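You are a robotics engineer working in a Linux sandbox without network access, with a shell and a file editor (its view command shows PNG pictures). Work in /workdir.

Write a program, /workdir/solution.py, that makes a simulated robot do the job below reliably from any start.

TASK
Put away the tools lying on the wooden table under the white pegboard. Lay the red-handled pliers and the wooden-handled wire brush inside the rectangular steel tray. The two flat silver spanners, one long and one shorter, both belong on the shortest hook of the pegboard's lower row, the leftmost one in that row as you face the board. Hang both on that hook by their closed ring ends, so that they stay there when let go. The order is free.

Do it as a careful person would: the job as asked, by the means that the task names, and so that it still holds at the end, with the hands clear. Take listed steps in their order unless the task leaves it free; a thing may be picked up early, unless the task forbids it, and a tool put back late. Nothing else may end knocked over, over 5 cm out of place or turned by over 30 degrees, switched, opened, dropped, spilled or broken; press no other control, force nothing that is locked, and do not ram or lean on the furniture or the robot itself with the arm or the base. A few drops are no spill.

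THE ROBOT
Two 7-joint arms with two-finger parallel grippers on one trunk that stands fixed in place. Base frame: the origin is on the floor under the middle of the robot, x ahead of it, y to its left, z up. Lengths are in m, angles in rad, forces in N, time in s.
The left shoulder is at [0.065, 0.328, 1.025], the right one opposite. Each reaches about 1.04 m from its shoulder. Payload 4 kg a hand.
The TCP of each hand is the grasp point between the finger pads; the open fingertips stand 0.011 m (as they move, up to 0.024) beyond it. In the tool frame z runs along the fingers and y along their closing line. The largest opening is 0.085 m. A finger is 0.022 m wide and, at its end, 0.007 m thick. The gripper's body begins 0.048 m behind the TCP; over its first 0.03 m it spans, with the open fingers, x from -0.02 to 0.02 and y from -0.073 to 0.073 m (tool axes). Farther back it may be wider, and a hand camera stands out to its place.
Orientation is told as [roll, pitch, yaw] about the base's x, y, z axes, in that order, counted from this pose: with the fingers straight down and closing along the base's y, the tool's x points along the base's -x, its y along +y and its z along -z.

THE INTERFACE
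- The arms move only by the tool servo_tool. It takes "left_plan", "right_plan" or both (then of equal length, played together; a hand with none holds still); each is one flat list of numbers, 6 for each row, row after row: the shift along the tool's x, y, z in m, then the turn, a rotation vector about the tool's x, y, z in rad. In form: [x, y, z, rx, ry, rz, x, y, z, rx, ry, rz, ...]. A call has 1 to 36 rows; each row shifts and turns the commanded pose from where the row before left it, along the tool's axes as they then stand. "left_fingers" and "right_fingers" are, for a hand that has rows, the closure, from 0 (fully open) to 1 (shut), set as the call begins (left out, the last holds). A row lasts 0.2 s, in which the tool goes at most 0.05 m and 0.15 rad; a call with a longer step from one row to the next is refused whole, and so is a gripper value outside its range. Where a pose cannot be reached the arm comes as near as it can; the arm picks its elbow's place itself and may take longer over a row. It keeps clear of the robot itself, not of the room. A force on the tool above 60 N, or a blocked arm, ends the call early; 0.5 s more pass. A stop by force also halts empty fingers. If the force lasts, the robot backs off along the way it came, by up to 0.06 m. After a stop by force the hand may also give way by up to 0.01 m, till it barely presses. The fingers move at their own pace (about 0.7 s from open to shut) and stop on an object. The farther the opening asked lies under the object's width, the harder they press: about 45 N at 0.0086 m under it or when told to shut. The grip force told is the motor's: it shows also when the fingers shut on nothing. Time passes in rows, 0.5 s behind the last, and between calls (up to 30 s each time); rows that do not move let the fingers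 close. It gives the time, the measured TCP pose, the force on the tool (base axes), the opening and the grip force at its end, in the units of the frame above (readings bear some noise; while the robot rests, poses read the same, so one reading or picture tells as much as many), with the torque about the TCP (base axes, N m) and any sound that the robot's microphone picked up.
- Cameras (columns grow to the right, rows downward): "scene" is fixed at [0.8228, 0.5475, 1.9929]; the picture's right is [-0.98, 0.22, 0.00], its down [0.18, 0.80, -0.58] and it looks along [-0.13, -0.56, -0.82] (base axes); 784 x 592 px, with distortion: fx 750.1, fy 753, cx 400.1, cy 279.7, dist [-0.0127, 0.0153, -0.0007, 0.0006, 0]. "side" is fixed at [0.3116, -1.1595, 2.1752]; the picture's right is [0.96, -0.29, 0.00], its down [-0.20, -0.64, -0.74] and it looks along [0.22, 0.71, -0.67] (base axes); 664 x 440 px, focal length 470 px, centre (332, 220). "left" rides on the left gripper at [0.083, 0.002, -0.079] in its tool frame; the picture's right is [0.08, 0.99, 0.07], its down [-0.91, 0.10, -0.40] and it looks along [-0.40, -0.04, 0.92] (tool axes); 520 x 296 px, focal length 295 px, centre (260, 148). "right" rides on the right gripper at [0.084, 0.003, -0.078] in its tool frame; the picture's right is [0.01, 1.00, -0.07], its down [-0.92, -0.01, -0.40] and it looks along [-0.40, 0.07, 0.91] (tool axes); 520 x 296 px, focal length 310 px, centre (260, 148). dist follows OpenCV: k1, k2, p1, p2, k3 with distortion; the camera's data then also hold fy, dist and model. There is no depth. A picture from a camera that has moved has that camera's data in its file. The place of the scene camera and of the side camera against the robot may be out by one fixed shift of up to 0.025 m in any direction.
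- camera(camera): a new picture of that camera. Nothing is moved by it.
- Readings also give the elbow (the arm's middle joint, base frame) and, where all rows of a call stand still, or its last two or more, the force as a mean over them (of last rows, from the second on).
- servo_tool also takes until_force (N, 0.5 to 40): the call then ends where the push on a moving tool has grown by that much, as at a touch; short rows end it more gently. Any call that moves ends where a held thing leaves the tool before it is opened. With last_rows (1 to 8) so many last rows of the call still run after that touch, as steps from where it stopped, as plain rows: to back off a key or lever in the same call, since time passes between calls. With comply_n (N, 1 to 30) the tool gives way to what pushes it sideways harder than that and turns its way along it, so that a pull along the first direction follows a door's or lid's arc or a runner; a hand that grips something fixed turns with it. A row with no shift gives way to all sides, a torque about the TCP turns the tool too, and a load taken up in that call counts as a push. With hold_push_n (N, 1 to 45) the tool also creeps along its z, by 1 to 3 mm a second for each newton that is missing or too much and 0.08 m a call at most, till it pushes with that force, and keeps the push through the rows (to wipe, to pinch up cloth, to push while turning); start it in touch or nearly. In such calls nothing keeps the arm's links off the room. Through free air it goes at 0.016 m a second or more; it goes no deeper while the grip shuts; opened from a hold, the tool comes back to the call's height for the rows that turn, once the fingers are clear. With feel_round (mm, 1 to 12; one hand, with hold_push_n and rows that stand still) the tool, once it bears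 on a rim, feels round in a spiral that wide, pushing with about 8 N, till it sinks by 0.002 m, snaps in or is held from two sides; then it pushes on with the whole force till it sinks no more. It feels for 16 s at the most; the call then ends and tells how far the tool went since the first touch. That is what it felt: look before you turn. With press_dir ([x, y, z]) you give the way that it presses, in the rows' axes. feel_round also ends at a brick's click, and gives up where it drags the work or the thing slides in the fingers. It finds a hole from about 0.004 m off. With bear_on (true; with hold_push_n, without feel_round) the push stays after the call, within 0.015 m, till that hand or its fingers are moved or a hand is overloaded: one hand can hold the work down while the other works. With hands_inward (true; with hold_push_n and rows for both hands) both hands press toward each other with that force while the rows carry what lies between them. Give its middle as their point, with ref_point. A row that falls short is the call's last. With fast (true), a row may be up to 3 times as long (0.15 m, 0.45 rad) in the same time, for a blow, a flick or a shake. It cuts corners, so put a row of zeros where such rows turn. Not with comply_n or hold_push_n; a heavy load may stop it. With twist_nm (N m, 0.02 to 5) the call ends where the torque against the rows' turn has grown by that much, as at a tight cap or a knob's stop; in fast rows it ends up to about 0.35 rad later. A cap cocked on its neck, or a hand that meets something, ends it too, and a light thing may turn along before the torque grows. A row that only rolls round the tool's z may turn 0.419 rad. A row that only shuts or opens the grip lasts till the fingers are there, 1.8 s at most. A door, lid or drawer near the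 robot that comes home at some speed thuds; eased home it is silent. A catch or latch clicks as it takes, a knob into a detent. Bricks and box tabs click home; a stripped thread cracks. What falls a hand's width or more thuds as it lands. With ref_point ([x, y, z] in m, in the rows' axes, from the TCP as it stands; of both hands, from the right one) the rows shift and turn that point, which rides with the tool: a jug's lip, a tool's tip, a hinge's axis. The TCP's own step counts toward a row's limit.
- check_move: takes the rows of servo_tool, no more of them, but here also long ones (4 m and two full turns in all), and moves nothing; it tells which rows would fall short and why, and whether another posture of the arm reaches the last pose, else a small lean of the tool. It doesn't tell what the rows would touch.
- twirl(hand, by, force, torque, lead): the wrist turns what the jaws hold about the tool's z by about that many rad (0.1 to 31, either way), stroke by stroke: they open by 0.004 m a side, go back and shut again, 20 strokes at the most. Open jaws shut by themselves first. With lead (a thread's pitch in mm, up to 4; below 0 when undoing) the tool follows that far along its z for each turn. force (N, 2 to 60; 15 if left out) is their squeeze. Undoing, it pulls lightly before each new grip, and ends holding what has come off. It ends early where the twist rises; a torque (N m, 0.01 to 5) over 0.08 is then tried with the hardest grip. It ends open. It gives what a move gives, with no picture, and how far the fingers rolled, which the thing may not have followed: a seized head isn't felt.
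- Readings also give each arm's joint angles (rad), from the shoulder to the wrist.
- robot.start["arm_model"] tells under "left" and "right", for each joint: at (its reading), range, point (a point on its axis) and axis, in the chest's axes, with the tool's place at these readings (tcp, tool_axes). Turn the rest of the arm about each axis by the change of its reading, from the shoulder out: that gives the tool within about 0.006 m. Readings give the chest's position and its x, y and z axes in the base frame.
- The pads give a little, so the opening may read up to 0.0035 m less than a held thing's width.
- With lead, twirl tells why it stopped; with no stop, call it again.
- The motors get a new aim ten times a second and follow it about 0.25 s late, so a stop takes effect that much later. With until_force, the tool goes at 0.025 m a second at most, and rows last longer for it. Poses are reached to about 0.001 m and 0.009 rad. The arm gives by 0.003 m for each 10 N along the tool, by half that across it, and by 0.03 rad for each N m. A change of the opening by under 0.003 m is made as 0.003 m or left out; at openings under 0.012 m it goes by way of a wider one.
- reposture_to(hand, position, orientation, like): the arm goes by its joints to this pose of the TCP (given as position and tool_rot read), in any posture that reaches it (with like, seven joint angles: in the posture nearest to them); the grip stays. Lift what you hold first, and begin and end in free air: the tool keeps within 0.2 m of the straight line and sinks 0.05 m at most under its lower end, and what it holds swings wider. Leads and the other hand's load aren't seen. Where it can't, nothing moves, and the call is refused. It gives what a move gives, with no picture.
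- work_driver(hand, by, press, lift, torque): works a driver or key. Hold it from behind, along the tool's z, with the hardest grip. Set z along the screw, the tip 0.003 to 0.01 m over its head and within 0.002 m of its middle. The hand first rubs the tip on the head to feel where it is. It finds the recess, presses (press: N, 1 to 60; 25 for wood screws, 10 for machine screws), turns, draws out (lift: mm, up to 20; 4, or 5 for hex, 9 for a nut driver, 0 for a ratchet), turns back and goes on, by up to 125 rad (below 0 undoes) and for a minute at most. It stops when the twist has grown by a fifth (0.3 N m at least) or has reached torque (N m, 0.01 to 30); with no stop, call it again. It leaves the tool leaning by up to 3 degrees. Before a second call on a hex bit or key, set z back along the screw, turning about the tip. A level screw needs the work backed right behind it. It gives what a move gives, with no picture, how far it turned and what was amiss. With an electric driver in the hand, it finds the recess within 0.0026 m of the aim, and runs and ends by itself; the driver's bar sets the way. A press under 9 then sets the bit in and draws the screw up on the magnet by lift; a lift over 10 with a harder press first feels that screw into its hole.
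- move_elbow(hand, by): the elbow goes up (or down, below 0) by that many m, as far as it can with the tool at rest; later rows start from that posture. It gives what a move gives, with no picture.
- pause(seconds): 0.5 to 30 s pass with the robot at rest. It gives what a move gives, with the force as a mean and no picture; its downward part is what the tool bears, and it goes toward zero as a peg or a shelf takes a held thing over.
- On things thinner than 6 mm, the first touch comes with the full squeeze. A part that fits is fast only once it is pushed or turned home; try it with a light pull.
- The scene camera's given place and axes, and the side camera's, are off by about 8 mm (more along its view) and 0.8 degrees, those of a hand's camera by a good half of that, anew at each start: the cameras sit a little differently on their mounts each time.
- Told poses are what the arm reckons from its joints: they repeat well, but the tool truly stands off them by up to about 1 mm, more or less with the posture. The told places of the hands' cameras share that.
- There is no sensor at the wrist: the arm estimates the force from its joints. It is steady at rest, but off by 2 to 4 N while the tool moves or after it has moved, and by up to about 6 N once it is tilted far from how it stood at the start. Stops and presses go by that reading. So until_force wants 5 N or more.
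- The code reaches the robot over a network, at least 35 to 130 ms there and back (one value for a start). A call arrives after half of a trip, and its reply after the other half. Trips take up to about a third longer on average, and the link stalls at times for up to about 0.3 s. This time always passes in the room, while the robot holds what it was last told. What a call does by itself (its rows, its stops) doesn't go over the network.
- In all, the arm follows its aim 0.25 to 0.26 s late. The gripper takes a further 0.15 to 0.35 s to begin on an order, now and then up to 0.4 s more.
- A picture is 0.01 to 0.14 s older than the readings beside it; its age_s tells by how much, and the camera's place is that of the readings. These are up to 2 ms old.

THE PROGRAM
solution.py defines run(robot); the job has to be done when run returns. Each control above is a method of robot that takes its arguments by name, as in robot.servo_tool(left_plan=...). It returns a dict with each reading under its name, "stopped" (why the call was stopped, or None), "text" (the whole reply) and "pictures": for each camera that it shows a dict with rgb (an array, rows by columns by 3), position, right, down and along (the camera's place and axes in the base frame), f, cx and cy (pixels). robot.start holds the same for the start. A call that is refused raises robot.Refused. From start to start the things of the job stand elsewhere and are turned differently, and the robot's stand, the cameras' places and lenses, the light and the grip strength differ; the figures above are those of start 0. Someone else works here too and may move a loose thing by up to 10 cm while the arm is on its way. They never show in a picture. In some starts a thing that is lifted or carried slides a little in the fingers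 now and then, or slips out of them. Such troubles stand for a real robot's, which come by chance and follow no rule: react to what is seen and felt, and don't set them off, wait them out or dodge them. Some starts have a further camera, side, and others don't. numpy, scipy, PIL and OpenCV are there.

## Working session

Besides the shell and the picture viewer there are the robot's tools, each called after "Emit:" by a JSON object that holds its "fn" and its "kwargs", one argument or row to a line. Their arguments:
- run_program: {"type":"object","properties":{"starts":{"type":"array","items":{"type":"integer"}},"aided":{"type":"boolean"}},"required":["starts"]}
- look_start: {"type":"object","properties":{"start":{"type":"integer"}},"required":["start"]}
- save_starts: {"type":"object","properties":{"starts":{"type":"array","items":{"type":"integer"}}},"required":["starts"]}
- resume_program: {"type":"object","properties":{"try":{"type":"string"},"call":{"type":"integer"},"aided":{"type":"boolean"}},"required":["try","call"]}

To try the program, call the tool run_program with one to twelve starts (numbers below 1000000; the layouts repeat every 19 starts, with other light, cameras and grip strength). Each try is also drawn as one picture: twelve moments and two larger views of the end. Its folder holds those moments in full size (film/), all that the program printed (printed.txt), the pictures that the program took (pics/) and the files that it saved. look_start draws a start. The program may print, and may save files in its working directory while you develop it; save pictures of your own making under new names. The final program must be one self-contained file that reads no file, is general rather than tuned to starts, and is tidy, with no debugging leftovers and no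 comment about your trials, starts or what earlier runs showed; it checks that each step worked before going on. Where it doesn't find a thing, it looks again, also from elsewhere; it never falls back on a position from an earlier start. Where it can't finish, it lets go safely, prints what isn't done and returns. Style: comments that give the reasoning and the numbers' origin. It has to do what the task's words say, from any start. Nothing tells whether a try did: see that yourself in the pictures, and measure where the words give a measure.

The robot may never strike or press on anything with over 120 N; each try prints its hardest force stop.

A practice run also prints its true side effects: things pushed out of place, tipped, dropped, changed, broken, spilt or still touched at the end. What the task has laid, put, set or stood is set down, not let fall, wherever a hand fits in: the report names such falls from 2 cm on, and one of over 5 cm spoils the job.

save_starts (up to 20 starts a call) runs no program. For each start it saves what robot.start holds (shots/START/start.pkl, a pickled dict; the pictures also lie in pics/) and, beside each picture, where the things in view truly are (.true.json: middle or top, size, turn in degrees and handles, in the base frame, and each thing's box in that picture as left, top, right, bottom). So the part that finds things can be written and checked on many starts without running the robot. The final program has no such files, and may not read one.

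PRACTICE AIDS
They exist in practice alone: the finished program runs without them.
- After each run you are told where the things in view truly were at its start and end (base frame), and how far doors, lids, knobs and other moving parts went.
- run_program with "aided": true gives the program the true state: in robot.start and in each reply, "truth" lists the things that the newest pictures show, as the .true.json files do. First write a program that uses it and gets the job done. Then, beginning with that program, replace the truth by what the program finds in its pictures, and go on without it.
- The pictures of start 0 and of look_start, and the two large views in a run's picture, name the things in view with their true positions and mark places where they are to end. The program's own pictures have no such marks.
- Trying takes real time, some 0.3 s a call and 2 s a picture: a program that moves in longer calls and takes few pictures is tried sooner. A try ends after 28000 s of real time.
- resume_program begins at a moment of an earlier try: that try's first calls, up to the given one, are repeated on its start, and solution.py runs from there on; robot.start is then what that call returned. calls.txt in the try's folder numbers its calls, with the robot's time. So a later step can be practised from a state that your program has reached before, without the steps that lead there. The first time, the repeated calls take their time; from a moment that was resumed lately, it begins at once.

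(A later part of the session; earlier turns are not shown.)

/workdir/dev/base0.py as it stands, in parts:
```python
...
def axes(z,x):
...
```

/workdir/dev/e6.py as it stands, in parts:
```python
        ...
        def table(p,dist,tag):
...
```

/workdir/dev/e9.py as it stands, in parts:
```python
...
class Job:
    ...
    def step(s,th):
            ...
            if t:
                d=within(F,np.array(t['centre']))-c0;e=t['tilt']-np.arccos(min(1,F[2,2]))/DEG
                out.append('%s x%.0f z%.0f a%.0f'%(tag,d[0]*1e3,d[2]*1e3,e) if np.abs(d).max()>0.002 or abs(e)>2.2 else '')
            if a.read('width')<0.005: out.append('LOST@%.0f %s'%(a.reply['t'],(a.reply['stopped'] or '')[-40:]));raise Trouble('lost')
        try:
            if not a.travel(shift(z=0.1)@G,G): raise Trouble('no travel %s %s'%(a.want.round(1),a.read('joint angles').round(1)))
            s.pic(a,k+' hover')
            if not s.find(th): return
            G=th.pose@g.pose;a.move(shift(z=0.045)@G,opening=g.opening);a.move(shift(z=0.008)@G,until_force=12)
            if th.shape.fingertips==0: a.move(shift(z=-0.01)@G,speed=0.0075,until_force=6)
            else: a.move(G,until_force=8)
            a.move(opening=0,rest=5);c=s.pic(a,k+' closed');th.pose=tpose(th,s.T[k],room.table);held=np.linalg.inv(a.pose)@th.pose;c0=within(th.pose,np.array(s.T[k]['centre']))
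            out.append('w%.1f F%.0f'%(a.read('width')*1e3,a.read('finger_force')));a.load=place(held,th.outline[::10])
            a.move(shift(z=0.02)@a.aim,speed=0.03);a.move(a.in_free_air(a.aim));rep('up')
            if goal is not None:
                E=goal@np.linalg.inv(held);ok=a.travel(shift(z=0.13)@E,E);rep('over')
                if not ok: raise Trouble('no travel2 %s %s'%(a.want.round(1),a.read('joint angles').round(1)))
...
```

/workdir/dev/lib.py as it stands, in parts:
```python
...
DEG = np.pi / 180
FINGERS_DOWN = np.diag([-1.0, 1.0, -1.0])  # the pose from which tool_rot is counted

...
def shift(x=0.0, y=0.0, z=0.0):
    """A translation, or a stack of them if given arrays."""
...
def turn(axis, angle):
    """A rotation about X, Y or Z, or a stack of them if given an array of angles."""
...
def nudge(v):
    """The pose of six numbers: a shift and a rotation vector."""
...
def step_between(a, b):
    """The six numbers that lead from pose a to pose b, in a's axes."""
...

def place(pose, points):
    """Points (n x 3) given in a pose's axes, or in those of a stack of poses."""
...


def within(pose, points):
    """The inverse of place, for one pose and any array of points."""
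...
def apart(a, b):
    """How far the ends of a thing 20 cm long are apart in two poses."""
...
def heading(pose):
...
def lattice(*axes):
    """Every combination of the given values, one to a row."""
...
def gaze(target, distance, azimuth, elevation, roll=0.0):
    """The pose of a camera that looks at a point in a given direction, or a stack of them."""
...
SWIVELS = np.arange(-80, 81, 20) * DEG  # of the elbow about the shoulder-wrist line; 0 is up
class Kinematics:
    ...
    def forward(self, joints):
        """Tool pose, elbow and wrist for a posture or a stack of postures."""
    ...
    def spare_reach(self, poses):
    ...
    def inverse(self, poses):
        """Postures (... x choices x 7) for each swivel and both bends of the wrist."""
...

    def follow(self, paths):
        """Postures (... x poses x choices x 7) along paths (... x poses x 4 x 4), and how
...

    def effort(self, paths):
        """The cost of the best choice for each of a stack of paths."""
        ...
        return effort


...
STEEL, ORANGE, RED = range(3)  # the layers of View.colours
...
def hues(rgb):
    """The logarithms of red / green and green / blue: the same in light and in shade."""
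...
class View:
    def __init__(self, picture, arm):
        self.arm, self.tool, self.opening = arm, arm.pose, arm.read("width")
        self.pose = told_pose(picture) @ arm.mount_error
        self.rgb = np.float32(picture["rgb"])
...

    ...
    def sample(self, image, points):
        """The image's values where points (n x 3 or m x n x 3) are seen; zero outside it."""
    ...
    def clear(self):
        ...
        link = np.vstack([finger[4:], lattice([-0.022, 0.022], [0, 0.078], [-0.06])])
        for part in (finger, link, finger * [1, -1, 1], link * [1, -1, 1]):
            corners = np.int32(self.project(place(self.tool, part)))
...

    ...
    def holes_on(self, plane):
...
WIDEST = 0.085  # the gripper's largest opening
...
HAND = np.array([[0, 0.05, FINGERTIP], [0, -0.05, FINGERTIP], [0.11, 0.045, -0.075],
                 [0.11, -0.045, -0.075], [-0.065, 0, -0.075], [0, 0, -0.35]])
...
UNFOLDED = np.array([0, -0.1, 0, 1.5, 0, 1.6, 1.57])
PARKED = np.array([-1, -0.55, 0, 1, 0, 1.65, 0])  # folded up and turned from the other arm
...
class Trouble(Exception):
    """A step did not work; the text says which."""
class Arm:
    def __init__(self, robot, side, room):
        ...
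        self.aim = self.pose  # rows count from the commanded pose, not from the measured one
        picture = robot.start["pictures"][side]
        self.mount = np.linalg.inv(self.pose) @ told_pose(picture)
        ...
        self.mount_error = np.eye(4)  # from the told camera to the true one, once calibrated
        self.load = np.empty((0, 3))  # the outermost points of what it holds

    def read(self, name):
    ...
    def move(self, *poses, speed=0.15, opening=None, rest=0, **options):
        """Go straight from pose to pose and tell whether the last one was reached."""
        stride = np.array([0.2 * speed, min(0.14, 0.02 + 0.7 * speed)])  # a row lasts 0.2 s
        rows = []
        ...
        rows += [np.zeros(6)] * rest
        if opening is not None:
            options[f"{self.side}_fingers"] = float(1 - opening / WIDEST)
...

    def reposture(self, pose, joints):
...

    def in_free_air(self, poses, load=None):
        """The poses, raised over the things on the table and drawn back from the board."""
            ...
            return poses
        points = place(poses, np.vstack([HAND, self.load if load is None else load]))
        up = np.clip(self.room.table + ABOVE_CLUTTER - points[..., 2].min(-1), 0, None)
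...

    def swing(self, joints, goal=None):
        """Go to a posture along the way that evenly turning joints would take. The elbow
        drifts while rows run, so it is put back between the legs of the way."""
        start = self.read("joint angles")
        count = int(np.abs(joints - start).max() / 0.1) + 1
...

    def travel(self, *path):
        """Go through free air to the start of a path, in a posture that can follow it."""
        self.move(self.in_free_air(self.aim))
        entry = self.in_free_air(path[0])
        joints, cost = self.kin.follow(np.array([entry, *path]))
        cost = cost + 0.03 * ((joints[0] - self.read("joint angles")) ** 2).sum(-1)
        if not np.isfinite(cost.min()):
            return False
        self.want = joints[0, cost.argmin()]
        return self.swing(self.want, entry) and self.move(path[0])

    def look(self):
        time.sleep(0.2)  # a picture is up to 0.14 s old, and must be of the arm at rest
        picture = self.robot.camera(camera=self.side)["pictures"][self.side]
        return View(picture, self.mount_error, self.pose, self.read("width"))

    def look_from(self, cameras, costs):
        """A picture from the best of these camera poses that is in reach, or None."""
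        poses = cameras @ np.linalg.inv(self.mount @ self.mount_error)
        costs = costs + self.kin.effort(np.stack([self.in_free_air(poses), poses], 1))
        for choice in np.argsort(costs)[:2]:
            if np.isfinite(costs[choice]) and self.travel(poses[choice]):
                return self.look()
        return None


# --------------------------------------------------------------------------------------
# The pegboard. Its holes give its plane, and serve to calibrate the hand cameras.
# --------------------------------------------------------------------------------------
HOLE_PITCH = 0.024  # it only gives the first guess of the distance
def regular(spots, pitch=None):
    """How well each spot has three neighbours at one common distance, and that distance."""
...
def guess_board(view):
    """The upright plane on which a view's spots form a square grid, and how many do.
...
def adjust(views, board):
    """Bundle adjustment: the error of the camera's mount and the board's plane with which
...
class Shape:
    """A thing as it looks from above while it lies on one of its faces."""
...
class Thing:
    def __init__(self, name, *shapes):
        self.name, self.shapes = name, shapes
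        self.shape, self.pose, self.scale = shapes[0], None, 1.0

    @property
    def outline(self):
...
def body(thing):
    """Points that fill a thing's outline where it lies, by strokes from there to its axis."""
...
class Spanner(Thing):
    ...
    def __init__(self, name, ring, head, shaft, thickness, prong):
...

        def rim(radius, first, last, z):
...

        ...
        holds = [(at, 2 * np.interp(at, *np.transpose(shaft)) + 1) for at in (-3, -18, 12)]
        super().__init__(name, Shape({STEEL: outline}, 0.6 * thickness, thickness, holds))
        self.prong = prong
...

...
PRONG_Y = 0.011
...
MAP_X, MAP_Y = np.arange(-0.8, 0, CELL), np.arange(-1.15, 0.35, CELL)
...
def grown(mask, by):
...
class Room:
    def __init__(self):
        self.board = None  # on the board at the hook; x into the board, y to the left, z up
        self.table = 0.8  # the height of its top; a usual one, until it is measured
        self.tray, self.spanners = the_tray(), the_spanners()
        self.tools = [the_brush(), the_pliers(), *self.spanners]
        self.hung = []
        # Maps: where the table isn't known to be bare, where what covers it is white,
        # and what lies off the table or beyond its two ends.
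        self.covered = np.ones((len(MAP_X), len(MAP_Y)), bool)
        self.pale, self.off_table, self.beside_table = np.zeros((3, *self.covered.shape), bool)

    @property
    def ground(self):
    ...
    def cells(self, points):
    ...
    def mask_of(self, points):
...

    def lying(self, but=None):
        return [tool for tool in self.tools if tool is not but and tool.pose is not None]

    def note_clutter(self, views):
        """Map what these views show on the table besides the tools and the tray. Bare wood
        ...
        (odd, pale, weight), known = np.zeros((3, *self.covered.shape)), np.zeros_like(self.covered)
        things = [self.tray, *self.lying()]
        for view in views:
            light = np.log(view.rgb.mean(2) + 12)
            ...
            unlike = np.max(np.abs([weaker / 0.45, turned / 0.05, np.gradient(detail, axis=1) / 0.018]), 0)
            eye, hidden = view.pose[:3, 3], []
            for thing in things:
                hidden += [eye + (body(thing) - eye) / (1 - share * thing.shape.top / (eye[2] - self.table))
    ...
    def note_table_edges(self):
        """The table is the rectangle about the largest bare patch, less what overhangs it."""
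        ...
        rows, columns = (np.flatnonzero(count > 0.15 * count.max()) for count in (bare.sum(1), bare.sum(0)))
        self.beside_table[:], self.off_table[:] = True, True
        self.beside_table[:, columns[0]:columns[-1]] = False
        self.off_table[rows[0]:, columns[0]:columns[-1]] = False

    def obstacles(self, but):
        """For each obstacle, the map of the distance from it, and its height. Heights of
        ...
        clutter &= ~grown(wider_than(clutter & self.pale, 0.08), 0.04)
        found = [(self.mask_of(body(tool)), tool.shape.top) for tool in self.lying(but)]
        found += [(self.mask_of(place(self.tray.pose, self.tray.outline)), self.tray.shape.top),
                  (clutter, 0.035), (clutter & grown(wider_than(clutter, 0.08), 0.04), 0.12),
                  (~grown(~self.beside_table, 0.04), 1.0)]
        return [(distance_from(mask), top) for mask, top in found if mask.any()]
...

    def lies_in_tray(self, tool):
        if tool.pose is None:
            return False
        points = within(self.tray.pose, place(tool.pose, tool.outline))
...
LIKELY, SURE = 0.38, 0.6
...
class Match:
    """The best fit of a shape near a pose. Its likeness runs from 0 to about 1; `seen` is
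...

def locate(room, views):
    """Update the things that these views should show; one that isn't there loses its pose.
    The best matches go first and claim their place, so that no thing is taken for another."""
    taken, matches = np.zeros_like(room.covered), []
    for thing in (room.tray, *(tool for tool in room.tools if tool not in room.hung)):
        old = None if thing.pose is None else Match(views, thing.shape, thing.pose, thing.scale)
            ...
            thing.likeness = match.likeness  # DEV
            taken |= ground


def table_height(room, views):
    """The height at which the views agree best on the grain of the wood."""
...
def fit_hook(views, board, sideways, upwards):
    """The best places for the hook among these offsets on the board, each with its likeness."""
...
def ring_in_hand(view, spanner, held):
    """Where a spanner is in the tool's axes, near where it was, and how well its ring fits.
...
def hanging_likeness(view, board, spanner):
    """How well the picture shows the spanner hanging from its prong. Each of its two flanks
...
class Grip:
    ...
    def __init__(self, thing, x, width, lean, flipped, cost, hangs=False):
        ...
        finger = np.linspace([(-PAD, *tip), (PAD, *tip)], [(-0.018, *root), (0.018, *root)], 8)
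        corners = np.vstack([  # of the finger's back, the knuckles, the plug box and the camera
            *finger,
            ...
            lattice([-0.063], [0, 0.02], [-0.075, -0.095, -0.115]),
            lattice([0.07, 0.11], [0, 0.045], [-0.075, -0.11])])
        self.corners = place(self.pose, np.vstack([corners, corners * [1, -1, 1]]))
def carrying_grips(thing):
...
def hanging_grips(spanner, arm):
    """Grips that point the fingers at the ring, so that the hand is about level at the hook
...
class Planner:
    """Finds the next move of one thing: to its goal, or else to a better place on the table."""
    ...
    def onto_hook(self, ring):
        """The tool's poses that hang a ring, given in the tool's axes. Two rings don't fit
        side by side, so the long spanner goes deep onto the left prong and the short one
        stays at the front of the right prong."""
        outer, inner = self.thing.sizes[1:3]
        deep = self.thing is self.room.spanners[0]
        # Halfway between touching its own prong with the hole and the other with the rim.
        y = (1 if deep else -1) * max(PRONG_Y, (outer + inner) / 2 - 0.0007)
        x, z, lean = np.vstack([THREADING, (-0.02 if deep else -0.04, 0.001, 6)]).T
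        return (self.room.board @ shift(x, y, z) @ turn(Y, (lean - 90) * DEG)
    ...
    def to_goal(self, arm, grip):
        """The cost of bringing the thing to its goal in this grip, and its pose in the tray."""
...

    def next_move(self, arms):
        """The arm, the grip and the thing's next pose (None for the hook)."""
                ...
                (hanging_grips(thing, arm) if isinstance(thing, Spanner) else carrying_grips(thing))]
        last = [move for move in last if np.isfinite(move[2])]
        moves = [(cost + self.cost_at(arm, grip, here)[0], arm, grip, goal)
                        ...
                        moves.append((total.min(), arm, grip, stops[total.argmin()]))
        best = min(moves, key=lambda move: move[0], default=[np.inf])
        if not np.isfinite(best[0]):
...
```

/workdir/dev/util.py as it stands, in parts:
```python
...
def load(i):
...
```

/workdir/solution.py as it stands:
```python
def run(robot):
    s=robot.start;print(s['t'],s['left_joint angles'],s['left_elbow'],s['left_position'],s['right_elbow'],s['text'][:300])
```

View /workdir/dev/a.png

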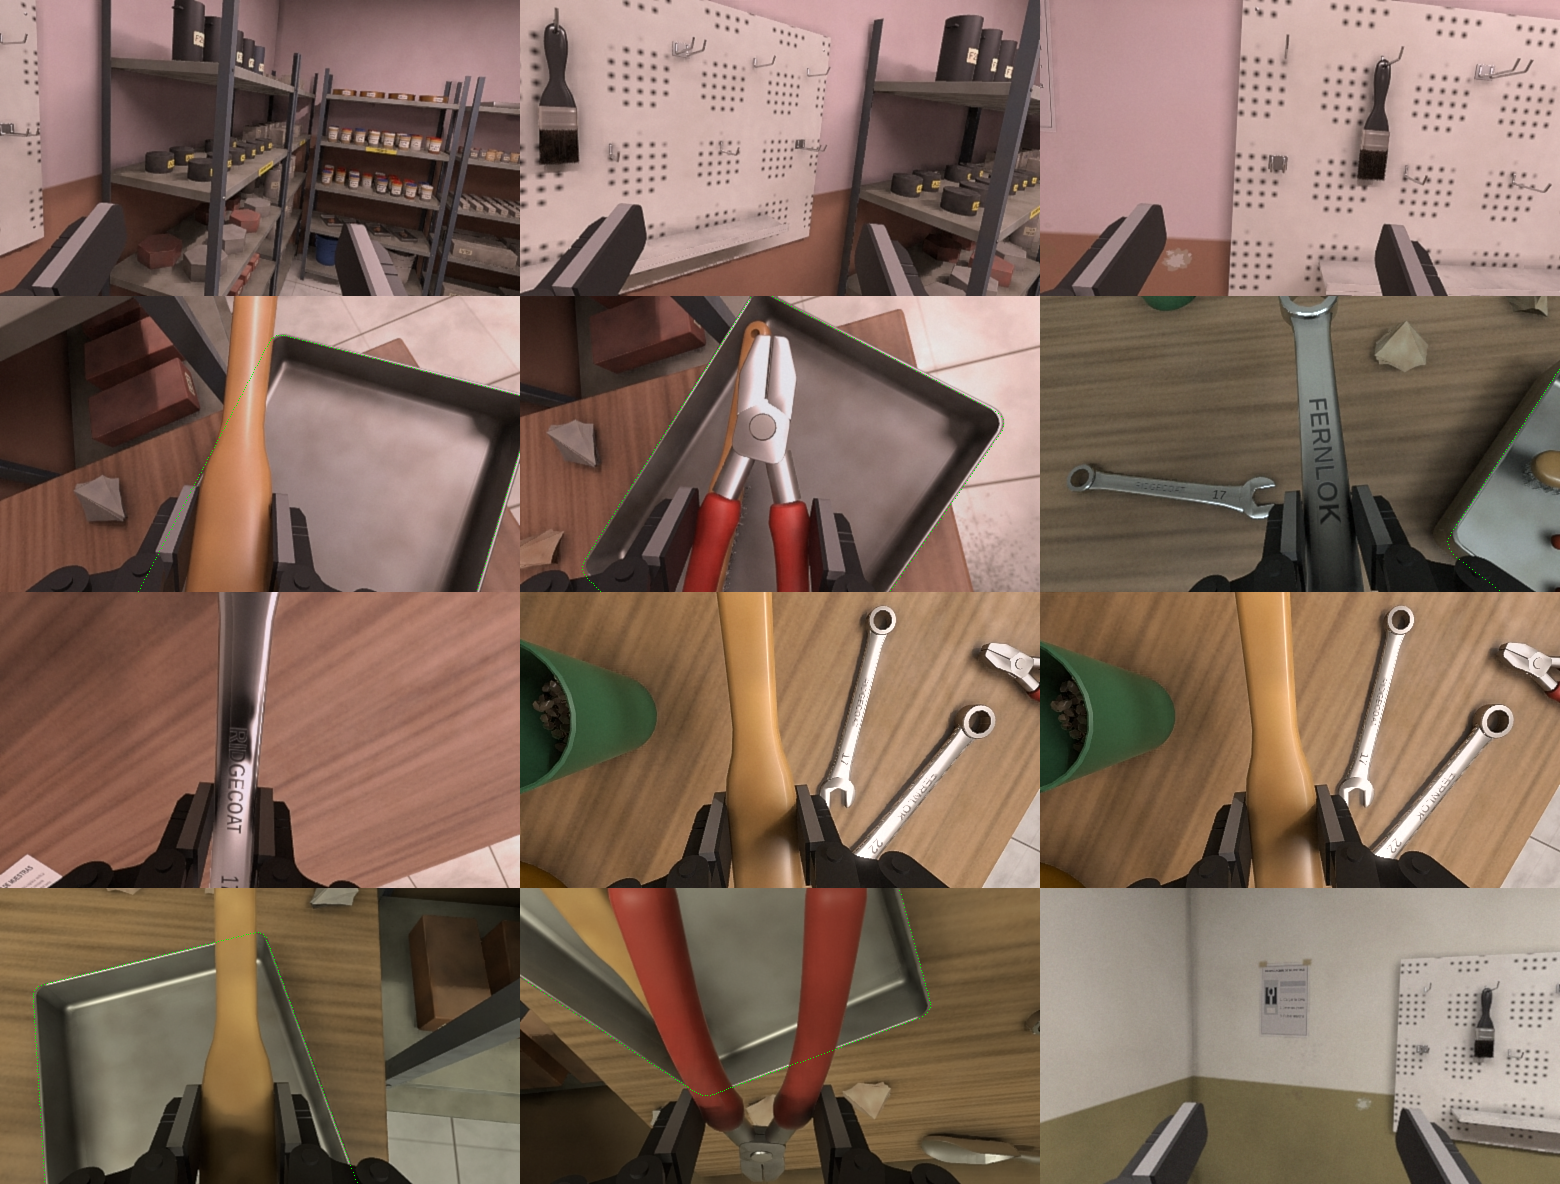

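```bash
cd /workdir/dev; cp -r parts parts_bak1
cat > ed.py <<'E'
def rep(f,a,b,n=1):
    import glob
    f,=glob.glob(f'/workdir/dev/parts/{f}*');s=open(f).read();assert s.count(a)==n,(f,s.count(a),a);open(f,'w').write(s.replace(a,b))
def cut(f,a,z,b):
    "replace from a up to (not including) z; z None = to the end"
    import glob
    f,=glob.glob(f'/workdir/dev/parts/{f}*');s=open(f).read();assert s.count(a)==1,(f,s.count(a),a);i=s.index(a);j=len(s) if z is None else s.index(z,i+len(a));open(f,'w').write(s[:i]+b+s[j:])
E
cat > p1.py <<'E'
from ed import *
rep('10','def place(pose','''def straight(path, stride, twist):
    """A path with poses filled in, so that each step shifts and turns by so much at most."""
    poses = [path[0]]
    for a, b in zip(path, path[1:]):
        way = step_between(a, b)
        count = int(np.ceil(max(np.linalg.norm(way.reshape(2, 3), axis=1) / [stride, twist]) - 1e-4))
        poses += [a @ nudge(way * (k + 1) / count) for k in range(count)]
    return poses


def place(pose''')
cut('20','    def follow(self','    def effort','''    def margins(self, joints):
        return np.minimum(joints - self.low, self.high - joints)

    def awkwardness(self, joints):
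        """Joints should keep off their limits, and rolling ones near zero: that makes for
        short ways from one posture to the next."""
        cramped = (np.clip(1 - self.margins(joints) / 0.5, 0, None) ** 2).sum(-1)
        return 3 * cramped + joints**2 @ [0.1, 0, 0.3, 0, 0.1, 0, 0.03]

    def follow(self, paths):
        """Postures (... x poses x choices x 7) along paths (... x poses x 4 x 4), and the
        cost of each choice: infinite where it can't follow."""
        joints = self.inverse(paths)
        cost = self.awkwardness(joints) + 0.5 * np.tile(SWIVELS, 2) ** 2
        cost[self.margins(joints).min(-1) < 0.1] = np.inf
        cost[self.spare_reach(paths) < 0.006] = np.inf
        jump = np.abs(np.diff(joints, axis=-3)).max(axis=(-3, -1), initial=0)
        return joints, np.where(jump < 2.5, cost.max(-2) + 0.5 * jump**2, np.inf)

    def drift(self, joints, path):
        """How awkward each of these postures gets along a path. Rows are played with the
        least motion of the joints, which near a straight wrist can roll the elbow under."""
        worst = self.awkwardness(joints)
        for pose in straight(path, 0.005, 0.02):
            tools = self.forward(joints[:, None] + 1e-6 * np.eye(8, 7))[0].reshape(-1, 8, 16)
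            slopes, error = (tools[:, :7] - tools[:, 7:]) / 1e-6, pose.ravel() - tools[:, 7]
            damped = slopes @ slopes.swapaxes(1, 2) + 1e-4 * np.eye(7)
            joints = joints + np.linalg.solve(damped, slopes @ error[..., None])[..., 0]
            worst = np.maximum(worst, self.awkwardness(joints))
        return worst

''')
rep('25','''    def __init__(self, picture, arm):
        self.arm, self.tool, self.opening = arm, arm.pose, arm.read("width")
''','''    def __init__(self, picture, arm, *in_the_way):
        self.arm, self.tool, self.opening = arm, arm.pose, arm.read("width")
        self.in_the_way = in_the_way  # points, in the tool's axes, of what else hides the scene
''')
rep('25','link * [1, -1, 1]):','link * [1, -1, 1], *self.in_the_way):')
rep('30','''        self.load = np''','''        self.white = np.zeros(2)  # the hue of white in its pictures, likewise
        self.load = np''')
cut('30','        stride = np.array([0.2','        if opening is not','''        way = straight([self.aim, *poses], 0.2 * speed, min(0.14, 0.02 + 0.7 * speed))  # 0.2 s a row
        rows = [step_between(a, b) for a, b in zip(way, way[1:])] + [np.zeros(6)] * rest
        self.aim = way[-1]
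''')
rep('30','''    def in_free_air(self, poses, load=None):''','''    def in_free_air(self, poses):''')
rep('30','self.load if load is None else load','self.load')
rep('30','''    def swing(self''','''    def withdraw(self):
        """Go into free air, and bring up an elbow that has rolled under."""
        self.move(self.in_free_air(self.aim))
        _, elbow, wrist = self.kin.forward(self.read("joint angles"))
        if 2 * elbow[2] < self.kin.shoulder[2] + wrist[2]:
            note("ELBOW", self.read("joint angles"))  # DEV
            self.reply = self.robot.move_elbow(hand=self.side, by=0.5)

    def swing(self''')
cut('30','    def travel(self','    def look_from','''    def travel(self, *path):
        """Go through free air to the start of a path, in a posture that can follow it."""
        self.withdraw()
        path = np.array([self.in_free_air(path[0]), *path])
        (joints, *_), cost = self.kin.follow(path)
        cost += self.kin.drift(joints, path) + 0.06 * ((joints - self.read("joint angles")) ** 2).sum(-1)
        if not np.isfinite(cost.min()):
            return False
        return self.swing(joints[cost.argmin()], path[0]) and self.move(path[1])

    def look(self, *in_the_way):
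        time.sleep(0.2)  # a picture is up to 0.14 s old, and must be of the arm at rest
        return View(self.robot.camera(camera=self.side)["pictures"][self.side], self, *in_the_way)

''')
cut('30','    def look_from',None,'''    def look_from(self, cameras, costs):
        """A picture from the best of these camera poses that is in reach."""
        poses = cameras @ np.linalg.inv(self.mount @ self.mount_error)
        costs = costs + self.kin.effort(np.stack([self.in_free_air(poses), poses], 1))
        costs += 50 * self.room.beside_table[self.room.cells(place(poses, HAND))].any(-1)
        for choice in np.argsort(costs)[:3]:
            if np.isfinite(costs[choice]) and self.travel(poses[choice]):
                return self.look()
        raise Trouble(f"the {self.side} camera can't get to where it should look from")


''')
rep('50','''Shape({STEEL: outline}, 0.6 * thickness, thickness, holds))''','''Shape({STEEL: outline}, 0.6 * thickness, thickness, holds, -1))''')
rep('50','''shapes[0], None, 1.0
''','''shapes[0], None, 1.0
        self.last_seen = None  # where to begin looking for it while its pose isn't known
''')
# room
rep('60','''        self.table = 0.8  # the height of its top; a usual one, until it is measured
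''','''        self.table = 0.8  # the height of its top; a usual one, until it is measured
        self.table_touched = False
''')
rep('60','''        self.hung = []
''','''        self.hung, self.laid = [], []  # what was let go on the hook, and in the tray
''')
rep('60','''*self.covered.shape), bool)
''','''*self.covered.shape), bool)
        self.beside_table[np.ix_(MAP_X > -0.6, (MAP_Y < -0.95) | (MAP_Y > 0.25))] = True
''')
rep('60','''    def lying(self, but=None):
        return [tool for tool in self.tools if tool is not but and tool.pose is not None]
''','''    def lying(self, *but):
        return [thing for thing in (self.tray, *self.tools)
                if thing not in but and thing.pose is not None]

    def note_touch(self, height):
        for thing in self.lying():
            thing.pose = shift(z=height - self.table) @ thing.pose
        self.table, self.table_touched = height, True
''')
rep('60','''        things = [self.tray, *self.lying()]
''','')
rep('60','''            eye, hidden = view.pose[:3, 3], []
            for thing in things:''','''            eye, hidden = view.pose[:3, 3], [np.empty((0, 3))]
            for thing in self.lying():''')
rep('60','''        self.beside_table[:], self.off_table[:] = True, True
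        self.beside_table[:, columns[0]:columns[-1]] = False
        self.off_table[rows[0]:, columns[0]:columns[-1]] = False
''','''        self.off_table[:] = True
        self.off_table[rows[0]:, columns[0]:columns[-1]] = False
        self.beside_table = ~grown(~self.off_table, 0.04)
        self.beside_table[:rows[0]] = False
''')
rep('60','for tool in self.lying(but)]','for tool in self.lying(but, self.tray)]')
rep('60','(~grown(~self.beside_table, 0.04), 1.0)]','(self.beside_table, 1.0)]')
rep('60','''but=None):
        taken = self.mask_of(np.vstack([body(thing) for thing in [self.tray, *self.lying(but)]]))''','''but):
        taken = self.mask_of(np.vstack([body(thing) for thing in self.lying(but)]))''')
rep('60','''        if tool.pose is None:
            return False''','''        if tool.pose is None or self.tray.pose is None:
            return False''')
# find
rep('65','''def locate(room, views):
    """Update the things that these views should show; one that isn't there loses its pose.
    The best matches go first and claim their place, so that no thing is taken for another."""
    taken, matches = np.zeros_like(room.covered), []
    for thing in (room.tray, *(tool for tool in room.tools if tool not in room.hung)):''','''def locate(room, views, things):
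    """Update those things that the views should show, and return the ones seen; one that
    isn't there loses its pose. The best matches go first and claim their place, so that no
    thing is taken for another."""
    taken, matches, seen = np.zeros_like(room.covered), [], []
    for thing in things:''')
rep('65','''            taken |= ground
''','''            thing.last_seen = match.pose[:3, 3]
            taken |= ground
            seen.append(thing)
    return seen
''')
# plan
rep('70','''            lattice([0.07, 0.11], [0, 0.045], [-0.075, -0.11])])''','''            lattice([0.07, 0.11], [0, 0.045], [-0.075, -0.11]),
            lattice([-0.04, 0.04], [0.04], [-0.2, -0.35])])''')
rep('70',"# of the finger's back, the knuckles, the plug box and the camera","# of the finger's back, the knuckles, plug box, camera and wrist")
cut('70','''        """The tool's poses that hang a ring''','        x, z, lean = np.vstack','''        """The tool's poses that hang a ring, given in the tool's axes. Two rings don't fit
        side by side, so the first goes deep onto its prong and the second stays at the front
        of the other."""
        outer, inner = self.thing.sizes[1:3]
        deep = not self.room.hung
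        # Halfway between touching its own prong with the hole and the other with the rim.
        y = np.sign(self.thing.prong) * max(PRONG_Y, (outer + inner) / 2 - 0.0007)
''')
cut('70','    def next_move','        last = [move for','''    def next_move(self, arms, variety):
        """The arm, the grip and the thing's next pose (None for the hook, which the first arm
        serves). Costs are shaken by up to `variety`, so that what failed isn't tried for ever."""
        thing, here = self.thing, self.thing.pose[None]
        if isinstance(thing, Spanner):
            last = [(arms[0], grip) for grip in hanging_grips(thing, arms[0])]
        else:
            last = [(arm, grip) for arm in arms for grip in carrying_grips(thing)]
        last = [(arm, grip, *self.to_goal(arm, grip)) for arm, grip in last]
''')
rep('70','key=lambda move: move[0], default=[np.inf])','key=lambda move: move[0] + variety * CHANCE.random(), default=[np.inf])')
rep('10','''FINGERS_DOWN = ''','''CHANCE = np.random.default_rng(0)
FINGERS_DOWN = ''')
E
python p1.py
cat > parts/80_handle.py <<'E'
# --------------------------------------------------------------------------------------
# Handling: one move of one thing, from the grip to the release.
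# --------------------------------------------------------------------------------------

FEELING = 0.0075  # m/s; a stop comes 0.25 s late, which then adds only 2 mm or 6 N


class Mishap(Trouble):
    """A thing has moved or slipped, which says nothing against the plan."""


class Handling:
    def __init__(self, planner, arm, grip):
        self.planner, self.room, self.thing = planner, planner.room, planner.thing
        self.arm, self.grip = arm, grip
        self.held = None  # the thing's pose in the tool's axes

    def bring_to(self, goal):
        """Take the thing to its goal, or else back to where it lay."""
        origin = self.thing.pose
        try:
            self.pick_up()
            if goal is None:
                self.hang()
            else:
                self.lay(goal)
        finally:
            if len(self.arm.load) and self.holds():
                note("put back")  # DEV
                self.put_back(origin)
            self.arm.load = self.arm.load[:0]
            self.arm.move(opening=self.grip.opening, rest=1)
            self.arm.withdraw()
            self.arm.move(opening=WIDEST, rest=1)

    def see_again(self):
        """Refine the thing's pose; it may also have been moved while the arm was on its way."""
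        thing = self.thing
        match = Match([self.arm.look()], thing.shape, thing.pose, thing.scale)
        note("%.2f/%.0f" % (match.likeness, apart(match.pose, thing.pose) * 1e3))  # DEV
        if match.likeness < LIKELY or apart(match.pose, thing.pose) > 0.012:
            raise Mishap(f"the {thing.name} is no longer where it was")
        thing.pose = match.pose
        return thing.pose @ self.grip.pose

    def feel_down(self, at):
        """Lower the open fingers till they touch, and tell how far that is over the surface
        that the thing was taken to lie on."""
        arm, room = self.arm, self.room
        floor = shift(z=-self.thing.shape.fingertips) @ at
        if (arm.move(shift(z=0.008) @ floor, until_force=12)
                and arm.move(shift(z=-0.014) @ floor, speed=FEELING, until_force=6)):
            note("notouch")  # DEV
            return 0.0  # the fingers are beyond the table's edge
        felt = place(arm.pose @ np.linalg.inv(self.grip.pose), self.grip.corners)[:, 2].min()
        note("z%.1f" % ((felt - room.table) * 1e3))  # DEV
        # The thinnest shaft is 6 mm thick; by sight alone, the table is known only to 6 mm.
        if felt - room.table > (0.005 if room.table_touched else 0.008):
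            raise Trouble(f"a finger came down on something next to the {self.thing.name}")
        rise = felt - self.thing.pose[2, 3]
        if not room.table_touched:
            room.note_touch(felt)
        return rise

    def pick_up(self):
        arm, thing, grip, shape = self.arm, self.thing, self.grip, self.thing.shape
        at = thing.pose @ grip.pose
        if not arm.travel(shift(z=0.1) @ at, at):
            raise Trouble(f"the {arm.side} hand doesn't get to the {thing.name}")
        just_above = shift(z=shape.top - shape.fingertips + 0.012) @ self.see_again()
        if not arm.move(just_above, opening=grip.opening, until_force=12):
            raise Trouble(f"something is in the way to the {thing.name}")
        at = self.see_again()
        arm.move(shift(z=self.feel_down(at)) @ at, speed=0.03)
        arm.move(opening=0, rest=4)
        note("w%.1f" % (arm.read("width") * 1e3))  # DEV
        if abs(arm.read("width") - grip.width) > 0.005:
            raise Mishap(f"the fingers didn't close on the {thing.name} as planned")
        self.see_again()
        self.held, thing.pose = np.linalg.inv(arm.pose) @ thing.pose, None
        flat = thing.outline[::4] * [1, 1, 0]
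        arm.load = place(self.held, np.vstack([flat, flat + shape.top * Z]))
        arm.move(shift(z=0.02) @ arm.aim, speed=0.03)

    def holds(self):
        return self.arm.read("width") > 0.004

    def check_hold(self):
        self.thing.last_seen = self.arm.pose[:3, 3]
        if not self.holds():
            raise Mishap(f"the {self.thing.name} slipped from the fingers")

    def carry(self, *path):
        self.check_hold()
        self.arm.withdraw()
        self.check_hold()
        arrived = self.arm.travel(*path)
        self.check_hold()
        if not arrived:
            raise Trouble(f"the {self.arm.side} hand doesn't get the {self.thing.name} to its place")

    def lower(self, at):
        """Lower the load till it rests, and tell whether that is where it should."""
        self.arm.move(shift(z=0.05) @ at, speed=0.1)
        self.check_hold()
        self.arm.move(shift(z=-0.003) @ at, until_force=8)
        self.check_hold()
        note("dz%.0f" % ((self.arm.pose - at)[2, 3] * 1e3))  # DEV
        return self.arm.pose[2, 3] - at[2, 3] < 0.012

    def let_go(self, away):
        self.arm.move(opening=self.grip.opening, rest=4)
        self.arm.load = self.arm.load[:0]
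        self.arm.move(away, speed=0.06)

    def put_back(self, origin):
        at = origin @ self.grip.pose
        if self.arm.travel(shift(z=0.13) @ at, at):
            self.arm.move(shift(z=0.05) @ at, speed=0.1)
        if self.holds():  # from wherever it has got to, the load goes down till it rests
            self.arm.move(shift(z=at[2, 3] - self.arm.aim[2, 3] - 0.003) @ self.arm.aim, until_force=8)
        self.thing.last_seen = self.arm.pose[:3, 3]
        self.let_go(shift(z=0.06) @ self.arm.aim)

    def lay(self, goal):
        arm, room, tray = self.arm, self.room, self.room.tray
        at = goal @ np.linalg.inv(self.held)
        self.carry(shift(z=0.13) @ at, at)
        into_tray = room.is_over_tray(goal[None, :3, 3])
        if into_tray:
            match = Match([arm.look(arm.load)], tray.shape, tray.pose, tray.scale)
            note("tray %.2f/%.0f" % (match.likeness, apart(match.pose, tray.pose) * 1e3))  # DEV
            if match.likeness < LIKELY or apart(match.pose, tray.pose) > 0.012:
                tray.pose = None
                raise Trouble("the tray is no longer where it was")
        if not self.lower(at):
            raise Trouble(f"the {self.thing.name} came down on something")
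        self.let_go(shift(z=0.06) @ arm.aim)
        self.thing.pose = shift(*goal[:2, 3], room.table) @ turn(Z, heading(goal))
        if into_tray:
            room.laid.append(self.thing)

    def see_ring(self):
        """Measure where the ring is in the hand, and tell how far that is from what was thought."""
        before = self.held @ self.thing.ring
        self.held, likeness = ring_in_hand(self.arm.look(), self.thing, self.held)
        change = step_between(before, self.held @ self.thing.ring)
        note("ring %.2f" % likeness, (change[:3] * 1e3).round().astype(int))  # DEV
        if likeness < 0.31:  # true fits have 0.35 to 0.6, false ones up to 0.29
            raise Trouble(f"the {self.thing.name}'s ring isn't to be seen in the hand")
        return np.linalg.norm(change[:3])

    def hang(self):
        arm = self.arm

        def way():
            return self.planner.onto_hook(self.held @ self.thing.ring)

        self.carry(*way())
        for _ in range(4):
            # The ring is measured before the bare board, and again right before the tip.
            self.see_ring()
            if not arm.move(*way()[:2], speed=0.04):
                break
            if self.see_ring() < 0.004 and self.thread(way()):
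                self.let_go(arm.aim @ shift(z=-0.07))
                self.room.hung.append(self.thing)
                return
            arm.move(way()[0], speed=0.04)
            self.check_hold()
        self.check_hold()
        raise Trouble(f"the {self.thing.name}'s ring doesn't go onto the hook")

    def thread(self, way):
        """Lead the ring along the prong, and tell whether the prong then bears it: within the
        hole's radius, lowering has to meet a force. If not, go back the way it came."""
        arm = self.arm
        arm.move(*way[1:], speed=0.025, until_force=10)
        self.check_hold()
        reached = np.argmin([apart(arm.pose, pose) for pose in way])
        if reached >= len(way) - 3:  # past the tip
            arm.move(shift(z=-0.018) @ arm.aim, speed=FEELING, until_force=7)
            self.check_hold()
            note("bear", reached, bool(arm.reply["stopped"]), round((arm.pose - way[reached])[2, 3] * 1e3))  # DEV
            if arm.reply["stopped"]:
                return True
        arm.move(*way[reached:0:-1], speed=0.025, until_force=15)
        self.check_hold()
        note("BACK", reached, bool(arm.reply["stopped"]))  # DEV
        return bool(arm.reply["stopped"])  # a ring that can't be drawn off is on the prong


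E
cat > parts/90_job.py <<'E'
# --------------------------------------------------------------------------------------
# The job.
# --------------------------------------------------------------------------------------

AHEAD = np.array([0, -0.5, 0, 2.1, 0, -0.35, 0])  # a level camera, on a hand kept near the trunk
# Azimuth, elevation and roll of views. Rolls tell the mount's error from the board's place.
BOARD_VIEWS = ((-0.25, 0.15, -0.8), (-0.2, -0.3, 0), (0.25, -0.3, 0.8), (0.2, 0.15, 0))
HOOK_VIEWS = ((0.45, -0.15, 0), (0, -0.5, 0.4), (-0.45, -0.15, 0), (0, 0.3, -0.3))
# Views from 0.48 m at these points (in the hook's axes) overlap, and cover the table.
TABLE_SPOTS = [(-0.35, -0.05, 0), (-0.5, -0.25, 0), (-0.33, -0.4, 0), (-0.5, -0.55, 0), (-0.45, -0.78, 0)]


class Job:
    def __init__(self, robot):
        self.room = Room()
        self.arms = [Arm(robot, side, self.room) for side in ("left", "right")]
        self.busy = None

    def use(self, arm):
        """One arm works at a time, and the other keeps out of its way."""
        if self.busy not in (None, arm):
            self.busy.withdraw()
            if not (self.busy.swing(PARKED) or self.busy.swing(PARKED)):
                raise Trouble(f"the {self.busy.side} arm doesn't get out of the way")
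        self.busy = arm
        return arm

    def by_distance(self, point):
        return sorted(self.arms, key=lambda arm: np.linalg.norm(arm.kin.shoulder - point))

    def survey(self):
        for arm in self.arms[::-1]:
            self.use(arm).reposture(arm.kin.forward(UNFOLDED)[0], UNFOLDED)
        for step in (self.find_board, self.find_hook, self.calibrate_second_arm, self.find_table):
            for aside in (0, 0.07, -0.07):  # a step that fails looks again from elsewhere
                try:
                    step(aside)
                    break
                except Trouble as trouble:
                    print(f"Looking again: {trouble}.")
            else:
                raise Trouble("the workplace can't be made out")

    def find_board(self, aside):
        """Look round from left to right, and so meet the board's left edge first."""
        arm, views, guesses = self.use(self.arms[aside > 0]), [], []
        for azimuth in (-0.75, -0.15, 0.45, 1.05):
            arm.swing(np.r_[azimuth + 3 * aside, AHEAD[1:]])
            views.append(arm.look())
            guesses.append(guess_board(views[-1]))
            if guesses[-1][0] > 120:  # most of the board
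                break
        count, plane = max(guesses, key=lambda guess: guess[0])
        if count < 70:  # fewer holes leave the plane uncertain
            raise Trouble("no pegboard is in sight")
        holes = np.vstack([spots[regular(spots, HOLE_PITCH)[0] > 0.6]
                           for spots in (view.holes_on(plane) for view in views)])
        self.room.board = plane @ shift(0, holes[:, 0].max() - 0.05, np.percentile(holes[:, 1], [2, 98]).mean())
        self.arms = self.by_distance(self.room.board[:3, 3])
        note("board", int(count), self.arms[0].side)  # DEV

    def calibrate(self, arm, aside):
        """Calibrate a hand camera on the board, and return its views and what they show."""
        board = self.room.board
        target = place(board, [[0, aside, -0.02]])[0]
        ahead, left, _ = -within(board, arm.kin.shoulder) + aside * Y
        azimuth = heading(board) + 0.8 * np.arctan2(left, ahead)  # nearly as the shoulder sees it
        distances = max(0.4, np.hypot(ahead, left) - 0.8) + np.arange(0, 0.4, 0.03)
        views = [self.use(arm).look_from(gaze(target, distances, azimuth + off, *rest), 10 * distances)
                 for off, *rest in BOARD_VIEWS]
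        error, plane, holes = adjust(views, board)
        arm.mount_error = arm.mount_error @ error
        between = place(plane, np.insert(holes + HOLE_PITCH / 2, 0, 0, axis=1))
        arm.white = np.median(np.vstack([view.sample(hues(view.rgb), between)[view.sample(view.clear, between) > 0.99]
                                         for view in views]), 0)
        note("cal", adjust.info[0], round(adjust.info[1], 2))  # DEV
        return views, plane, holes

    def calibrate_second_arm(self, aside):
        arm = self.arms[1]
        self.calibrate(arm, np.clip(within(self.room.board, arm.kin.shoulder)[1], -0.55, -0.15) + aside)

    def find_hook(self, aside):
        """The hook is sought along the board's left edge, under the upper row. The camera that
        will watch the rings measures it, so that its errors cancel."""
        room, arm = self.room, self.arms[0]
        views, plane, holes = self.calibrate(arm, aside - 0.13)
        room.board = plane @ shift(0, holes[:, 0].max() - 0.05)
        guesses = fit_hook(views, room.board, np.arange(-0.13, 0.08, 0.003), np.arange(-0.22, 0.1, 0.003))
        note("hook", *("%.2f" % g[0] for g in guesses))  # DEV
        _, guess = max(guesses, key=lambda guess: guess[0])
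        target = place(guess, [[-0.03, 0, 0]])[0]
        distance, around, askance = lattice(np.arange(0.2, 0.4, 0.02), np.arange(-2, 3) * 0.15, [-0.4, 0, 0.4]).T
        close = [arm.look_from(gaze(target, distance, heading(guess) + off + around, *rest) @ turn(Y, askance),
                               30 * distance + 8 * abs(around) + abs(askance)) for off, *rest in HOOK_VIEWS]
        error, plane, _ = adjust(views + close, guess)
        arm.mount_error = arm.mount_error @ error
        near = np.arange(-0.02, 0.021, 0.002)
        (likeness, hook), *_ = fit_hook(close, plane, near, near)
        note("%.2f" % likeness, place(hook, [[-0.0334, 0, 0.005]])[0].round(3))  # DEV
        if likeness < 0.26:  # the hook has 0.32 to 0.41, holes and other hooks up to 0.25
            raise Trouble("the short hook isn't at the board's left edge")
        room.board = hook

    def look_down(self, point, distance, azimuth, variety=0.0):
        """A view of a point of the table, best from above and with its long side across the
        azimuth. The point is kept over the picture's middle, away from the fingers."""
        room = self.room
        point = place(room.ground, [within(room.ground, point).clip([-0.7, -0.95, 0], [-0.2, 0.15, 0])])[0]
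        around, elevation = lattice(np.arange(-180, 180, 30), [-85, -75, -65, -55]).T * DEG
        costs = 2 * np.sin(around) ** 2 + 4 * (elevation + 85 * DEG) ** 2 + variety * CHANCE.random(len(around))
        cameras = gaze(point, distance, azimuth + around, elevation) @ turn(X, -6 * DEG)
        return self.use(self.by_distance(point)[0]).look_from(cameras, costs)

    def look_over_table(self, aside):
        spots = place(self.room.ground @ shift(aside / 2, aside), TABLE_SPOTS)
        spots = sorted(spots, key=lambda spot: self.by_distance(spot)[0] is not self.busy)
        return [self.look_down(spot, 0.48, heading(self.room.board)) for spot in spots]

    def take_in(self, *views):
        """Note what the views show, and return the things seen."""
        room = self.room
        seen = locate(room, views, [thing for thing in (room.tray, *room.tools) if thing not in room.hung])
        room.note_clutter(views)
        return seen

    def find_table(self, aside):
        views = self.look_over_table(aside)
        self.room.table = table_height(self.room, views)
        seen = self.take_in(*views)
        note("table %.3f" % self.room.table, *("%s%.2f" % (t.name[0], t.likeness) for t in seen))  # DEV
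        if self.room.tray not in seen:
            raise Trouble("the tray isn't to be seen")
        self.room.note_table_edges()

    def look_closely(self, thing, variety=0.0):
        """Tell whether a picture that the thing nearly fills shows it."""
        if thing.pose is None:
            return False
        distance = 0.42 if thing is self.room.tray else 0.32
        return thing in self.take_in(
            self.look_down(thing.pose[:3, 3], distance, heading(thing.pose) + np.pi / 2, variety))

    def find(self, thing, variety):
        """Look where the thing was, then around that place, then over the whole table."""
        if self.look_closely(thing, variety):
            return True
        if thing.last_seen is not None:
            note("wide")  # DEV
            self.take_in(self.look_down(thing.last_seen, 0.5, heading(self.room.board), variety))
            if self.look_closely(thing, variety + 1):
                return True
        note("all")  # DEV
        self.take_in(*self.look_over_table(CHANCE.uniform(-0.07, 0.07)))
        return self.look_closely(thing, variety + 2)

    def inspect_hook(self):
        """Note which spanners hang. Only from the left do both show their flanks."""
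        room, arm = self.room, self.use(self.arms[0])
        unseen, room.hung = [spanner for spanner in room.spanners if spanner.pose is None], []
        distances = np.arange(0.38, 0.5, 0.03)
        for off, elevation in ((-0.35, -0.1), (-0.22, -0.2), (-0.5, 0)):
            if unseen:
                view = arm.look_from(gaze(place(room.board, [[-0.03, 0, -0.11]])[0], distances,
                                          heading(room.board) + off, elevation), 30 * distances)
                note("hung", *("%.2f" % hanging_likeness(view, room.board, s) for s in unseen))  # DEV
                # A spanner that hangs there has 0.28 or more, the bare board up to 0.17.
                room.hung += [spanner for spanner in unseen
                              if hanging_likeness(view, room.board, spanner) > 0.22]
                unseen = [spanner for spanner in unseen if spanner not in room.hung]

    def is_done(self, tool):
        return tool in self.room.hung or (tool in self.room.laid and self.room.lies_in_tray(tool))

    def put_away(self, tool):
        room, variety = self.room, 0.0
        for _ in range(8):
            if self.is_done(tool):
                return
            room.laid = [other for other in room.laid if other is not tool]
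            note("\n" + tool.name)  # DEV
            try:
                if room.tray.pose is None or variety:
                    self.find(room.tray, variety)
                if not self.find(tool, variety):
                    print(f"The {tool.name} isn't to be seen on the table.")
                    return
                if room.tray.pose is None:
                    raise Trouble("the tray isn't to be seen")
                planner = Planner(room, tool)
                arm, grip, goal = planner.next_move(self.arms, variety)
                note("%.2f" % tool.likeness, arm.side[0].upper() + "%.0f(%.0f)" % (np.arcsin(grip.pose[2, 0]) / DEG, planner.cost))  # DEV
                Handling(planner, self.use(arm), grip).bring_to(goal)
                if tool in room.hung:
                    self.inspect_hook()
                elif tool in room.laid:
                    self.look_closely(room.tray)
            except Trouble as trouble:
                print(f"Trying again: {trouble}.")
                variety += 0 if isinstance(trouble, Mishap) else 1.5

    def do(self):
        self.survey()
        for _ in range(3):
            for tool in self.room.tools:
                self.put_away(tool)
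            # Later work may have undone earlier work.
            self.find(self.room.tray, 0)
            self.inspect_hook()
            if all(map(self.is_done, self.room.tools)):
                return


def run(robot):
    job = Job(robot)
    try:
        job.do()
    except Trouble as trouble:
        print(f"Giving up: {trouble}.")
    left = [tool.name for tool in job.room.tools if not job.is_done(tool)]
    print(f"Not put away: {', '.join(left)}." if left else "All four tools are put away.")
E
cat > p2.py <<'E'
from ed import *
cut('60','    def lies_in_tray',None,'''    def is_over_tray(self, points):
        return (np.abs(within(self.tray.pose, points)) < np.abs(self.tray.outline).max(0))[:, :2].all()

    def lies_in_tray(self, tool):
        return (tool.pose is not None and self.tray.pose is not None
                and self.is_over_tray(place(tool.pose, tool.outline)))


''')
E
python p2.py
cat > shim.py <<'E'


# DEV SHIM
import pickle,sys,traceback
LOG=[];MOVES=[];JOBS=[]
def note(*a): print(*a,end=' ')
def _tags():
    f=sys._getframe(2);o=[]
    while f and f.f_code.co_name!='run':
        if f.f_code.co_name not in('look_from','look_down','<listcomp>','do','put_away','bring_to','survey'): o.append(f.f_code.co_name)
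        f=f.f_back
    return ' '.join(o)
def _state():
    r=JOBS[-1].room
    return dict(board=r.board,table=r.table,things={t.name:(t.pose,t.scale,t.shapes.index(t.shape)) for t in [r.tray]+r.tools},hung=[t.name for t in r.hung],laid=[t.name for t in r.laid],maps=np.packbits([r.covered,r.pale,r.off_table,r.beside_table]))
_vi=View.__init__
def _view(s,picture,arm,*w):
    _vi(s,picture,arm,*w)
    if JOBS: LOG.append(dict(picture,tag=_tags(),cam=arm.side,tool=arm.pose,width=float(arm.read('width')),E=arm.mount_error,white=arm.white,way=w,t=arm.reply['t'],state=_state(),q=arm.read('joint angles')))
View.__init__=_view
_ji=Job.__init__
class _Spy:
    def __init__(s,r): s.r=r;s.start=r.start;s.Refused=r.Refused
    def __getattr__(s,n):
        def f(**k):
            try: o=getattr(s.r,n)(**k)
            except s.r.Refused as e:
                MOVES.append(dict(call=n,tag=_tags(),refused=str(e)));note('REFUSED');raise
            MOVES.append(dict({a:b for a,b in o.items() if a not in('pictures','text','truth')},call=n,tag=_tags(),args={a:b for a,b in k.items() if 'plan' not in a},side=k.get('hand') or k.get('camera') or ('left' if 'left_plan' in k else 'right')))
            if o.get('stopped') and 'until_force' not in k: note('STOP@%.0f'%o['t'],o['stopped'][-30:])
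            return o
        return f
def _job(s,robot): _ji(s,_Spy(robot));JOBS.append(s)
Job.__init__=_job
_run=run
def run(robot):
    try: _run(robot)
    except Exception: print(traceback.format_exc()[-700:])
    finally: pickle.dump(dict(views=LOG,moves=MOVES,end=_state(),start={k:v for k,v in robot.start.items() if k!='pictures'}),open('job.pkl','wb'))
E
cat > mk.sh <<'E'
cat parts/*.py shim.py > lib.py; cp lib.py ../solution.py; python -m pyflakes lib.py 2>/dev/null; python -c "import lib"
E
sh mk.sh; grep -n "MAP_X, MAP_Y =" parts/60*
```

```text
9:MAP_X, MAP_Y = np.arange(-0.8, 0, CELL), np.arange(-1.15, 0.35, CELL)
```

```bash
cd /workdir/dev; cat > p3.py <<'E'
from ed import *
rep('90','''            room.laid = [other for other in room.laid if other is not tool]
''','')
rep('90','''                if room.tray.pose is None:
                    raise Trouble("the tray isn't to be seen")
''','''                if room.tray.pose is None or self.is_done(tool):
                    continue
''')
rep('80','''        flat = thing.outline''','''        self.room.laid = [tool for tool in self.room.laid if tool is not thing]
        flat = thing.outline''')
E
python p3.py; sh mk.sh
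```

```text
(no output)
```

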